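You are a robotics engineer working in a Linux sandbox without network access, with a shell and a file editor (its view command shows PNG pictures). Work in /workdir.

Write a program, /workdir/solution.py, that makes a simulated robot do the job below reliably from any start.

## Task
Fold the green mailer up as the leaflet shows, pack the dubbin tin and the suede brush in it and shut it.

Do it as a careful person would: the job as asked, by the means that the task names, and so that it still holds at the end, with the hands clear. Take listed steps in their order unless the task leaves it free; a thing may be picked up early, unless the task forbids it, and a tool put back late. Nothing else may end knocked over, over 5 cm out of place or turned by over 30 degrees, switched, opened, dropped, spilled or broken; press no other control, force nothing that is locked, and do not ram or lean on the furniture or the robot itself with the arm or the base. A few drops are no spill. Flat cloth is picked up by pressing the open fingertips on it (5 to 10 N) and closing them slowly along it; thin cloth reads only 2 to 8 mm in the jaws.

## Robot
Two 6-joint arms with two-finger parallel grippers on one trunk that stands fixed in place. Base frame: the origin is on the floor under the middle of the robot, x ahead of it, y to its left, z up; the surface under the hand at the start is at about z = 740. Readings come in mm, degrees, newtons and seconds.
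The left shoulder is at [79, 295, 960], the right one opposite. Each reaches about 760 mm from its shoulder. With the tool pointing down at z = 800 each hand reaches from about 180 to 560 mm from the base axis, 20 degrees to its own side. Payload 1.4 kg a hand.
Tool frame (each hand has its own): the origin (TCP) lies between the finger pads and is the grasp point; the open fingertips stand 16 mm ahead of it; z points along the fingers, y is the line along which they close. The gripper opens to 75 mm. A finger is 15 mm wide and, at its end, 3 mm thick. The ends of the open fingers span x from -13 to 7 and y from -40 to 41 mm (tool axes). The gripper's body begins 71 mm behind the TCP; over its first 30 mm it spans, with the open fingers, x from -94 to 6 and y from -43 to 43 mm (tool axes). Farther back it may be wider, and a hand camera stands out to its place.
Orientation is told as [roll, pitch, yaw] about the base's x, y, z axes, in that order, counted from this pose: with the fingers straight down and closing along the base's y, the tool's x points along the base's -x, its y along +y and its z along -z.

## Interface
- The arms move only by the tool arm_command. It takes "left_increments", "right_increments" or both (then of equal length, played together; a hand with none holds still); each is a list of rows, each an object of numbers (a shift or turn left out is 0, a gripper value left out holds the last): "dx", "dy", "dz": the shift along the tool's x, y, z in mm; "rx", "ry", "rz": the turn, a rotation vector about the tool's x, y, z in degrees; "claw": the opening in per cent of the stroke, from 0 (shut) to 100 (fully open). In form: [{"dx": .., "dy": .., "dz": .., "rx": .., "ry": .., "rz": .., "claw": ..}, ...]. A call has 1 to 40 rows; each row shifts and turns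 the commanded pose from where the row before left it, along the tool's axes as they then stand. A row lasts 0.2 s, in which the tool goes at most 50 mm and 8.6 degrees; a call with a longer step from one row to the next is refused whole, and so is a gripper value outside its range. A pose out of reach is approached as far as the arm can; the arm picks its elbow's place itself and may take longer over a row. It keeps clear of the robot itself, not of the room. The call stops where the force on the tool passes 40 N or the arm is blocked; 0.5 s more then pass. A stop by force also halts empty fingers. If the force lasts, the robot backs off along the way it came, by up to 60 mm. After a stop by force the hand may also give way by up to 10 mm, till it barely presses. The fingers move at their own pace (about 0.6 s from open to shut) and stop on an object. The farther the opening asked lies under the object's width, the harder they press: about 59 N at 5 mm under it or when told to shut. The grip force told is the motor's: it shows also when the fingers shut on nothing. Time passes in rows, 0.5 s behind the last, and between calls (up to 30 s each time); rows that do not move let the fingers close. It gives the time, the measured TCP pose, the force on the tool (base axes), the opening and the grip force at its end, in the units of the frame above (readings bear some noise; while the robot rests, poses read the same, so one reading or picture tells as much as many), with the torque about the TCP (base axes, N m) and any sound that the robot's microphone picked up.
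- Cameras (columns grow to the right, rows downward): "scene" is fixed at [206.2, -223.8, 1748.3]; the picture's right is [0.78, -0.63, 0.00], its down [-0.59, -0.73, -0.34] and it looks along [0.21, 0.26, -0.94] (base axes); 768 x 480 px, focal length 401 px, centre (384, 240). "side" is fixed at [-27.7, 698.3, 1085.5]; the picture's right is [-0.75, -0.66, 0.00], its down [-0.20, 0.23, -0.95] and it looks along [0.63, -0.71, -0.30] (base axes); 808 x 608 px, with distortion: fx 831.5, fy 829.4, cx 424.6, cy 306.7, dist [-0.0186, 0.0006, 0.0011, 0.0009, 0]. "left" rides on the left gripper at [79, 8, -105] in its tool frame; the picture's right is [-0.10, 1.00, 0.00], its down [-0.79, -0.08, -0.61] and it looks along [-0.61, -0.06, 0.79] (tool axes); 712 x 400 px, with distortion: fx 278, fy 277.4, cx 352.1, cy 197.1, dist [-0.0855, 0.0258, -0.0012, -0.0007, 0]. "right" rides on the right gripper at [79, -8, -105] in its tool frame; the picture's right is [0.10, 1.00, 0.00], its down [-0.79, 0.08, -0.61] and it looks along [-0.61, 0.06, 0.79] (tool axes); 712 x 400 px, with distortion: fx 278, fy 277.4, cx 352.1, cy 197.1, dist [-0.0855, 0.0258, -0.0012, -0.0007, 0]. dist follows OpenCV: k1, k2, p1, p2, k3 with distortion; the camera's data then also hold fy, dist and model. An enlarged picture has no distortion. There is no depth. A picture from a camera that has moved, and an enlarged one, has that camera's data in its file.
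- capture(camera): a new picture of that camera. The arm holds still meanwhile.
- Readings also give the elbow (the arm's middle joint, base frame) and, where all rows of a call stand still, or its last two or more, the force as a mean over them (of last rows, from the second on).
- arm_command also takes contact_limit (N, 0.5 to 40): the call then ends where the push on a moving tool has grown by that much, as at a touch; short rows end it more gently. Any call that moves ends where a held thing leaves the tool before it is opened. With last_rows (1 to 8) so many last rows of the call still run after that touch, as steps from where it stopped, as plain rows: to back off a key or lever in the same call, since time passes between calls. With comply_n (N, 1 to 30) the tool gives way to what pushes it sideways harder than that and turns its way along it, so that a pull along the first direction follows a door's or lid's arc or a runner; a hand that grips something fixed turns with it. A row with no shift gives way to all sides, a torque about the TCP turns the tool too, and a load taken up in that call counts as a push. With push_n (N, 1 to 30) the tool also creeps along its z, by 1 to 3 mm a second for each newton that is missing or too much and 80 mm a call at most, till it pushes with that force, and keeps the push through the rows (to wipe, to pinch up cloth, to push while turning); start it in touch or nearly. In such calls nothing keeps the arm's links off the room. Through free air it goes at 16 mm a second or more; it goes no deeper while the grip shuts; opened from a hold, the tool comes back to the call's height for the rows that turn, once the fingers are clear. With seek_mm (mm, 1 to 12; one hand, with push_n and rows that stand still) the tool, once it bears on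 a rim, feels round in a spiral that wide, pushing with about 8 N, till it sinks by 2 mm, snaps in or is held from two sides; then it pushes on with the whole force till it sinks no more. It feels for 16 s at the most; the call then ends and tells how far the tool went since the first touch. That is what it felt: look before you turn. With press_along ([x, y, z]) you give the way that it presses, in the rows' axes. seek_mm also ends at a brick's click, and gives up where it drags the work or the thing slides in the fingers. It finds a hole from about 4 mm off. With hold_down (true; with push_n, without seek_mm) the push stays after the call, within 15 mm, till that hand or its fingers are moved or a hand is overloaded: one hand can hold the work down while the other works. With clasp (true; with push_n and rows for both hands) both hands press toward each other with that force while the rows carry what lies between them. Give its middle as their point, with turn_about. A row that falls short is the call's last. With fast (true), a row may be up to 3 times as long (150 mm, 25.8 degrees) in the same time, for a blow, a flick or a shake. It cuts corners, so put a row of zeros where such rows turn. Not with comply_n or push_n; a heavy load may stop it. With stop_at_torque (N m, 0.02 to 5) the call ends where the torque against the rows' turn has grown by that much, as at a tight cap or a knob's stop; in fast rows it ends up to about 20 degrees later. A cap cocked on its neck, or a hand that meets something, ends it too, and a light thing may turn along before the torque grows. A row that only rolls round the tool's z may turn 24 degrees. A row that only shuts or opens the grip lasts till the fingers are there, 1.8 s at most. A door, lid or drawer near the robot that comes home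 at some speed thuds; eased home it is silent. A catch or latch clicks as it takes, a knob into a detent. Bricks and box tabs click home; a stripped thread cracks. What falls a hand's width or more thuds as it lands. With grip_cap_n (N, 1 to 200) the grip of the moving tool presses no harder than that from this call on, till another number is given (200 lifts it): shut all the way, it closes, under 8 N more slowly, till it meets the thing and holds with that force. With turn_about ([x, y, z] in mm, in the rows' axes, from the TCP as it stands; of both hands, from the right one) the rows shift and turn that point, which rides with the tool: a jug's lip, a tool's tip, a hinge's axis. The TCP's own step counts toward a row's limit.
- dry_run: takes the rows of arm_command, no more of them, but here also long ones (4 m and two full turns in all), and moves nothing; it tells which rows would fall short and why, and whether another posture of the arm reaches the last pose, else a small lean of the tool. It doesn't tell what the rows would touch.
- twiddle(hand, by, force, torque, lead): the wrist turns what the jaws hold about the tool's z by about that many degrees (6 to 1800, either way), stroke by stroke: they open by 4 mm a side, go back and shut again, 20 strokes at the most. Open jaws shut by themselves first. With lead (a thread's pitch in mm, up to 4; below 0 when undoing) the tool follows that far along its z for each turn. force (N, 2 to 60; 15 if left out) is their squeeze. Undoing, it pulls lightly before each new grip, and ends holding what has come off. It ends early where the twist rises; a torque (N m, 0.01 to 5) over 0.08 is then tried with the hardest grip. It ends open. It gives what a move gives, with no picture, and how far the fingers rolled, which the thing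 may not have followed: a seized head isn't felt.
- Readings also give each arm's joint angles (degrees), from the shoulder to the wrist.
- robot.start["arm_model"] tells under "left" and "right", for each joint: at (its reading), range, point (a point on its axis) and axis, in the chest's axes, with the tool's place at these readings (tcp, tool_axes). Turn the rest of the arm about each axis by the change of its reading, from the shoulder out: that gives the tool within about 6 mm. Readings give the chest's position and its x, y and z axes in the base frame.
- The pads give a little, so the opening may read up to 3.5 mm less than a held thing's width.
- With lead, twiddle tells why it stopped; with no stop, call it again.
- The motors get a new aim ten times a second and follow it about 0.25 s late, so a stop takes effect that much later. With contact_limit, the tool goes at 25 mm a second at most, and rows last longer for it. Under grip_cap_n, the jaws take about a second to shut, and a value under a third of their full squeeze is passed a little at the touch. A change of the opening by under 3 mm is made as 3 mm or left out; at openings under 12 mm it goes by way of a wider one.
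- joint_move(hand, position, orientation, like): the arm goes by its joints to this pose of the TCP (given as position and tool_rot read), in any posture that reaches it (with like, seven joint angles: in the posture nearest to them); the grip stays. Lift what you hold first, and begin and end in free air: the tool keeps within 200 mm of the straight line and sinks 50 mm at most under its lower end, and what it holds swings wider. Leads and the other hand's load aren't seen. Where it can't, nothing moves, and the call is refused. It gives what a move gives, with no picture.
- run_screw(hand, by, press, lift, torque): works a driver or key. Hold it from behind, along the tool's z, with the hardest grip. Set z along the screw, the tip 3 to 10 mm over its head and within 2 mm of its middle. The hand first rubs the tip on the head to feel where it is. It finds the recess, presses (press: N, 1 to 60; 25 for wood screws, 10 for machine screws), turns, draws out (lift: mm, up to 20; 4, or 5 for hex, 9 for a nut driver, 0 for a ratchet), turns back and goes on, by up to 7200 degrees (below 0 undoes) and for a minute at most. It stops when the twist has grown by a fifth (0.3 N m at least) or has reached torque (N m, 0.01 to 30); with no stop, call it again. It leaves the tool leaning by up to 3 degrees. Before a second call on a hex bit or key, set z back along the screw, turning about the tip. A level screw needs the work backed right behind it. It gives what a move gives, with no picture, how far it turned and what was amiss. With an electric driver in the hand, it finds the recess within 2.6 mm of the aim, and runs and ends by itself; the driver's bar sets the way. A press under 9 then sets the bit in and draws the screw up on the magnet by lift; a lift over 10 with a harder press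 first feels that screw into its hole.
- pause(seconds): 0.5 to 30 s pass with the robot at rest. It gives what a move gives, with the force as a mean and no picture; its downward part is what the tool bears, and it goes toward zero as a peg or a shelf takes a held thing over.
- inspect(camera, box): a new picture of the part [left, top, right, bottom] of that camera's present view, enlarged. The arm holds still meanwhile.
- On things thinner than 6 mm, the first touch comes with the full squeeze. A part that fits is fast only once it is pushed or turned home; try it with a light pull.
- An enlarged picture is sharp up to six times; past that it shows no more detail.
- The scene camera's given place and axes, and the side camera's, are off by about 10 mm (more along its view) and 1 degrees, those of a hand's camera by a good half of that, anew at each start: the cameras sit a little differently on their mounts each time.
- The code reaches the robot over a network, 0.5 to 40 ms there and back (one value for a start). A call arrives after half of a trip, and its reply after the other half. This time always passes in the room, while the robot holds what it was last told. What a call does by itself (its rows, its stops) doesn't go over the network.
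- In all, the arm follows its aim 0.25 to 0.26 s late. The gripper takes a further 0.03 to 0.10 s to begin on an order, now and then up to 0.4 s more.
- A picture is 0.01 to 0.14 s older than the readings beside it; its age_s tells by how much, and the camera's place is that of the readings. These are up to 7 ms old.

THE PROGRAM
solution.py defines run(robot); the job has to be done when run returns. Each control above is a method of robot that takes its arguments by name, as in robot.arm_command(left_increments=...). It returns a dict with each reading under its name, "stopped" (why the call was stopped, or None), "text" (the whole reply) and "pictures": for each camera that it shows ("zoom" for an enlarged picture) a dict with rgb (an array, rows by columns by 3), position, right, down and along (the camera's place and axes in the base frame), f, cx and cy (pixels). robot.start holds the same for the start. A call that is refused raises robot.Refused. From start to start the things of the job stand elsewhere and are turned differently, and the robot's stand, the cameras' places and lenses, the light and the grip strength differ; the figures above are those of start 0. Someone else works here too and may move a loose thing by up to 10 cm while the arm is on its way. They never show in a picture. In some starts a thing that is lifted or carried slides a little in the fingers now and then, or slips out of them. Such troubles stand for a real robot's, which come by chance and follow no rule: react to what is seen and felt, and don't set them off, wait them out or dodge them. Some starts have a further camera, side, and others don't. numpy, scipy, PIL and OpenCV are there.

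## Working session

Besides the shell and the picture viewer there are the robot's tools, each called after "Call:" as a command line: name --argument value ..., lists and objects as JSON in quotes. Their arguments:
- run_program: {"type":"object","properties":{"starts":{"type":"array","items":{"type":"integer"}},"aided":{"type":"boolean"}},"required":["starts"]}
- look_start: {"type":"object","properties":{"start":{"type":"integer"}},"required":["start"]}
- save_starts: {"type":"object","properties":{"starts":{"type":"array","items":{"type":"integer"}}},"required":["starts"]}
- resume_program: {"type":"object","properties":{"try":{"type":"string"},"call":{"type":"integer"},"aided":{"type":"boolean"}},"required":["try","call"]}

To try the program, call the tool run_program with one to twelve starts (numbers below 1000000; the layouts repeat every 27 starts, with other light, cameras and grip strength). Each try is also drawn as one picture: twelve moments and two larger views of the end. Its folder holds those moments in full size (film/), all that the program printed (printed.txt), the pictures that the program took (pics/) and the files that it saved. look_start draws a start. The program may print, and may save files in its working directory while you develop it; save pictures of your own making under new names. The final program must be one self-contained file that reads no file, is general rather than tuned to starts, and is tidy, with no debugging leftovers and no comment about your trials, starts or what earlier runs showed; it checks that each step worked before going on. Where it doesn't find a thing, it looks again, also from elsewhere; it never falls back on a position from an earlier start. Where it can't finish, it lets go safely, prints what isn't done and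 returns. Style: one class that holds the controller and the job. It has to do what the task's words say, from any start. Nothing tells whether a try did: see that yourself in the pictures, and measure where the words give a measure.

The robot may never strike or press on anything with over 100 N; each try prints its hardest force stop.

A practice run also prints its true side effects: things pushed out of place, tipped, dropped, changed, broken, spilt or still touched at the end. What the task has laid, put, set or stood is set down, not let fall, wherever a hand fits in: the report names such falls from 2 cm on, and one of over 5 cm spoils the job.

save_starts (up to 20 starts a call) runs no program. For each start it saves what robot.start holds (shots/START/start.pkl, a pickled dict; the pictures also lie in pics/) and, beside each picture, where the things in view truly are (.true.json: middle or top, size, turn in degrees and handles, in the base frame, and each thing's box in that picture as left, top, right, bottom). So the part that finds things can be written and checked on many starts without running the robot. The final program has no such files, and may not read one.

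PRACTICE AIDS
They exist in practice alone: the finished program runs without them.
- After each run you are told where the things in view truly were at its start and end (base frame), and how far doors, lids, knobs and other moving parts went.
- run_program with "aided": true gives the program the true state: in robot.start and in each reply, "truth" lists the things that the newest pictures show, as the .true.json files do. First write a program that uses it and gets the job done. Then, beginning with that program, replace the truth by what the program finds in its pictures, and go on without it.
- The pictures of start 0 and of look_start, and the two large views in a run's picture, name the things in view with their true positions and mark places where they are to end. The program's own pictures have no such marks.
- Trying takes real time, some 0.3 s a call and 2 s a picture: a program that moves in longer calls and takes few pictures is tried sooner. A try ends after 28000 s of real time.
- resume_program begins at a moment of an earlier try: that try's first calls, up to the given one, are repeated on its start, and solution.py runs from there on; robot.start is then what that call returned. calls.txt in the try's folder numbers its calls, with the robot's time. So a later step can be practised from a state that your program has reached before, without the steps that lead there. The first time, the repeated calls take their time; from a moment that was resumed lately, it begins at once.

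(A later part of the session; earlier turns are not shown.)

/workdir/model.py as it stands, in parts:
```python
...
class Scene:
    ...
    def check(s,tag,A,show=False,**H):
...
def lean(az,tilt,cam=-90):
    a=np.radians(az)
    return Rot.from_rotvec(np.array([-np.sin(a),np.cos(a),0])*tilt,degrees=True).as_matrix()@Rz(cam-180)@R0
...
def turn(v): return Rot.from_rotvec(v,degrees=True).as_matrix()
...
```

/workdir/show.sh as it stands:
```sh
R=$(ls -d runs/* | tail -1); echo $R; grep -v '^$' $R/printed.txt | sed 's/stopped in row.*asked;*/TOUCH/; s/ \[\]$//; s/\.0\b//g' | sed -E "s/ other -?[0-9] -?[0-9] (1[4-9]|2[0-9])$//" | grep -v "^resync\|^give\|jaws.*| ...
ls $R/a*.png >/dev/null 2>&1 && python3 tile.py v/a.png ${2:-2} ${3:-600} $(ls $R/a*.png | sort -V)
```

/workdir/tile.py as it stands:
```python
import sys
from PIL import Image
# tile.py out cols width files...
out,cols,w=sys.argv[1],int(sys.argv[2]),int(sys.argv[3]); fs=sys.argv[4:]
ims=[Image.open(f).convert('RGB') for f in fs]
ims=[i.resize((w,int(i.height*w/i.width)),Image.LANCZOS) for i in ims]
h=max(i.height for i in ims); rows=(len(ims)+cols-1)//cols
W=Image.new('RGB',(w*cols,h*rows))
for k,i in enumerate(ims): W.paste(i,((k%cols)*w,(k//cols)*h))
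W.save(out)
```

```bash
cd /workdir && sh show.sh 170 3 480
```

```text
runs/056_start1
[551.1] jaws l at -189 -31 139.8 e(0 -0 -0) F(0 0 -1) op60 | tuck=-7 rfe=90 lbe=90 rbe=90 LO=90 LT=80 LI=99 RO=90 RT=80 RI=99 lw=-1 rw=-2 M=(432,-8,741,-91,0) 
[559] over l at -3 49 166.3 e(3 6 -0) F(-0 0 2) op60 | tuck=-8 B=89 lid=-4 
[561.1] grip l at -3 48 164.4 e(3 7 1) F(-1 -0 -0) op2 | tuck=4 rw=-1 B=90 lid=8 M=(445,-7,742,-93,0) 
[562.4] press l at -3 49 162.8 e(3 6 3) F(-3 -3 5) op2 | tuck=5 
[565.7] jaws r at 193 -29 140.2 e(-0 0 0) F(-0 -0 1) op0 | lid=7  other -3 -4 6
[571] w r at 106 49 114.9 e(-2 -4 3) F(0 4 -2) op0 | tuck=4 rw=26 M=(445,-8,742,-93,0)  other -4 -4 4
[572] w r at 102 32 115.1 e(-2 -4 3) F(3 4 -2) op0 | rw=50 lid=8 F=89 M=(444,-8,742,-94,0)  other -0 -1 9
[573.3] w r at 87 21 114.6 e(-1 -1 3) F(2 2 -2) op0 | rw=78 M=(444,-8,742,-93,0)  other -2 -3 4
[574.5] w r at 62 21 115.2 e(-0 5 3) F(2 -3 2) op0 | rw=113 lid=7  other -4 -4 4
[575.6] w r at 46 38 116.8 e(0 4 1) F(2 -4 0) op0 | tuck=7 rw=151 M=(446,-8,743,-93,1)  other -0 0 9
[576.7] w r at 41 51 115.8 e(1 5 2) F(2 -5 1) op0 | tuck=3 rw=156 lid=11 M=(462,-5,742,-92,0)  other -2 3 8
[583.4] wait6 r at 41 52 115.7 e(1 4 2) F(2 -5 1) op0 | M=(463,-6,742,-92,0)  other -1 2 6
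[586] rel r at 193 -14 128.1 e(-3 -6 2) F(-1 0 -1) op0 | tuck=0 rw=92 lid=13 M=(464,-6,742,-92,0)  other -1 2 8
[587.1] jaws l at -2 53 158.7 e(2 2 7) F(-2 -4 -1) op50 | lid=6 M=(464,-6,741,-92,0) 
[588.2] up l at -24 49 204.9 e(-1 0 11) F(-1 -0 -2) op50 | lid=4 
[604.1] over r at 2 51 164.5 e(-2 1 1) F(1 -1 0) op60 | lfe=90 
[606.2] grip r at 1 52 163.5 e(-1 -1 2) F(4 -5 0) op2 | tuck=5 rw=91 F=90 M=(473,-8,741,-89,0) 
[607.6] press r at 2 54 162.3 e(-2 -3 4) F(2 -3 8) op2 | tuck=6 M=(473,-8,742,-89,0) 
[608.7] jaws l at -197 -56 149.1 e(1 1 1) F(-0 -0 0) op0 | tuck=7 M=(473,-8,741,-89,0)  other 2 -1 6
[614.4] w l at -105 49 116.6 e(1 -4 1) F(1 6 -2) op0 | tuck=5 lw=25 lid=5 M=(472,-8,741,-89,0)  other 3 -4 5
[615.3] w l at -103 35 117.1 e(3 -7 1) F(-2 5 -1) op0 | tuck=4 lw=43 M=(471,-8,741,-88,0)  other 2 -2 8
[616.3] w l at -88 21 116.1 e(2 -1 2) F(-3 4 -1) op0 | lw=78  other 1 -2 4
[617.4] w l at -62 21 118 e(-0 5 0) F(-2 -3 1) op0 | tuck=6 lw=116 lid=4 M=(472,-8,742,-89,0)  other 2 -2 4
[618.6] w l at -44 38 122.5 e(-2 4 -5) F(-2 -5 0) op0 | tuck=8 lw=153 M=(475,-8,742,-90,1)  other 2 0 8
[619.5] w l at -40 51 122.4 e(-2 5 -4) F(-3 -6 2) op0 | lw=160 lid=5 M=(485,-10,742,-91,1)  other 2 4 6
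[626.2] wait6 l at -39 52 121.8 e(-3 4 -4) F(-2 -5 2) op0 | tuck=9 lid=4 M=(486,-10,742,-91,0)  other 1 4 9
[628.8] rel l at -189 -17 128.6 e(-1 -3 1) F(0 1 0) op0 | tuck=4 lw=94 lid=8 M=(487,-10,742,-90,0)  other 3 -3 4
[629.9] bend r at -1 48 154.3 e(1 4 10) F(-1 -0 6) op2 | tuck=3 lid=24 M=(503,-3,741,-89,0) 
[631] bend r at -5 47 145.8 e(5 5 16) F(-1 2 1) op2 | tuck=9 lid=34 M=(522,2,742,-88,0) 
[632.2] bend r at -3 49 132 e(3 4 27) F(-0 0 2) op2 | tuck=15 B=91 lid=45 M=(543,-1,744,-88,1) 
[633.3] bend r at -1 55 117.5 e(1 1 38) F(0 -1 1) op2 | lid=56 M=(574,-6,751,-89,6) 
[640.1] wait6 r at -1 57 124.5 e(1 -1 31) F(-0 -0 1) op2 | lid=52 M=(582,-5,756,-89,11) 
[641.4] back r at -1 49 145.9 e(1 -10 15) F(-0 -0 1) op2 | tuck=-5 lid=37 M=(593,-5,768,-90,28) 
[642.5] jaws r at 0 44 135.9 e(-0 -4 25) F(-1 0 -1) op40 | tuck=-1 lid=33 M=(594,-5,765,-90,27) 
[643.5] off r at 11 4 160.6 e(4 -4 25) F(-2 2 -1) op40 | lid=22 M=(601,-5,741,-90,0) 
END tuck=-1 rfe=90 lbe=90 rbe=90 LO=90 LT=80 LI=99 RO=90 RT=80 RI=99 lw=94 rw=91 B=91 lid=22 F=90 lfe=90 M=(601,-5,741,-90,0)
```

```bash
cd /workdir
cat > m2.py <<'E'
from model import *
S=Scene(432,-8,-91); A=dict(F=89,B=89,lid=-2,tuck=0,lfe=90,rfe=90,lbe=90,rbe=90,LO=90,LT=80,LI=99,RO=90,RT=80,RI=99)
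def TR(s,t): return lean(-90,t,0 if s>0 else 180)@turn([0,-25,0])
def g(t,x=0): a=np.radians(t); return np.array([x,58,154])+12*np.array([0,-np.sin(a),np.cos(a)])
for t in (10,50,84):
  for cam in (180,0):
    S.check(f'tuck {t} {cam}',dict(A,tuck=t),t==84,right=(g(t,15),TR(1,t),3),left=((-88,58,108),lean(180,60,cam),3))
for w,p in((0,(-104,85,115)),(90,(-80,26,115)),(150,(-48,42,115))):
  S.check('wing',dict(A,lw=w,tuck=50),w==150,right=(g(50,15),TR(1,50),3),left=(p,lean(212,58,302),0))
E
python3 m2.py
```

```text
tuck 10 180
  r q=[ 31  38  69  51  74 -57]  low=197upper f-0/tuck:0 f+0/tuck:4 f+0/lid:12 f-0/lid:12
  l q=[ 11  41  89  33  32 -70]  low=83cam f+0/lw:0 f-0/lw:0 f+0/lid:8 f-0/lid:8
  LR []
tuck 10 0
  r q=[ 31  38  69  51  74 -57]  low=197upper f-0/tuck:0 f+0/tuck:4 f+0/lid:12 f-0/lid:12
  l q=[ 5 51 90 32 30 99]  low=65body f+0/lw:0 f-1/lw:0 f+0/lid:9 f-0/lid:9
  LR []
tuck 50 180
  r q=[ 41  19 121 -13  99 -64]  low=173body f-0/tuck:0 f+0/tuck:3 f+0/lid:12 f-0/lid:12
  l q=[ 11  41  89  33  32 -70]  low=83cam f+0/lw:0 f-0/lw:0 f+0/lid:8 f-0/lid:8
  LR []
tuck 50 0
  r q=[ 41  19 121 -13  99 -64]  low=173body f-0/tuck:0 f+0/tuck:3 f+0/lid:12 f-0/lid:12
  l q=[ 5 51 90 32 30 99]  low=65body f+0/lw:0 f-1/lw:0 f+0/lid:9 f-0/lid:9
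  LR []
tuck 84 180
  r q=[ 46  40 137 -81 112 -85]  low=121body f-0/tuck:0 f+0/tuck:2 f+0/lid:11 f-0/lid:11
  l q=[ 11  41  89  33  32 -70]  low=83cam f+0/lw:0 f-0/lw:0 f+0/lid:8 f-0/lid:8
  LR []
tuck 84 0
  r q=[ 46  40 137 -81 112 -85]  low=121body f-0/tuck:0 f+0/tuck:2 f+0/lid:11 f-0/lid:11
  l q=[ 5 51 90 32 30 99]  low=65body f+0/lw:0 f-1/lw:0 f+0/lid:9 f-0/lid:9
  LR []
wing
  r q=[ 41  19 121 -13  99 -64]  low=173body f-0/tuck:0 f+0/tuck:3 f+0/lid:12 f-0/lid:12
  l q=[  7  37 108 -10  48  56]  low=121body f+1/lw:8 f-1/lw:8
  LR []
wing
  r q=[ 41  19 121 -13  99 -64]  low=173body f-0/tuck:0 f+0/tuck:3 f+0/lid:12 f-0/lid:12
  l q=[ 12  28 125 -20  51  60]  low=121body f+0/lw:0 f-0/lw:0
  LR []
wing
  r q=[ 41  19 121 -13  99 -64]  low=173body f-0/tuck:0 f+0/tuck:3 f+0/lid:12 f-0/lid:12
  l q=[ 16  32 119 -20  55  64]  low=121body f+0/lw:0 f-0/lw:0 f-0/lid:1 f+0/lid:3
  LR [(53, 'cam', 'body')]
```

```bash
cd /workdir && ls && cat build.py && cat show.sh && wc lib1.py e5.py && cat e5.py
```

```text
build.py
e1.py
e2.py
e3.py
e4.py
e5.py
e6.py
geo0.py
geo1.py
lay.py
lib0.py
lib1.py
m1.py
m2.py
model.py
pics
rect.py
runs
shots
show.sh
solution.py
start0
t1.py
t2.py
tile.py
v
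import sys,pickle,glob
src=open('lib1.py').read()+open(sys.argv[1]).read()
if len(sys.argv)>2:
    r=glob.glob(f'runs/{sys.argv[2]}*')[0]; t=float(sys.argv[3]); L=pickle.load(open(r+'/state.pkl','rb'))
    src+=f'STATE={ {t:L[t]} }\n'
    print(r[5:],[l.split()[0] for l in open(r+'/calls.txt') if len(l.split())>1 and l.split()[1]==str(t)])
open('solution.py','w').write(src)
R=$(ls -d runs/* | tail -1); echo $R; grep -v '^$' $R/printed.txt | sed 's/stopped in row.*asked;*/TOUCH/; s/ \[\]$//; s/\.0\b//g' | sed -E "s/ other -?[0-9] -?[0-9] (1[4-9]|2[0-9])$//" | grep -v "^resync\|^give\|jaws.*| *$" | cut -c1-${1:-200}
ls $R/a*.png >/dev/null 2>&1 && python3 tile.py v/a.png ${2:-2} ${3:-600} $(ls $R/a*.png | sort -V)
  508  1852 34231 lib1.py
    3    11   150 e5.py
  511  1863 34381 total
def go(d):
    d.snap('scene',save=False); d.setM()
    griplid(d,-1,92); wing(d,1); droplid(d,-1); d.setM(); griplid(d,1,90); wing(d,-1); tuck1(d,1)
```

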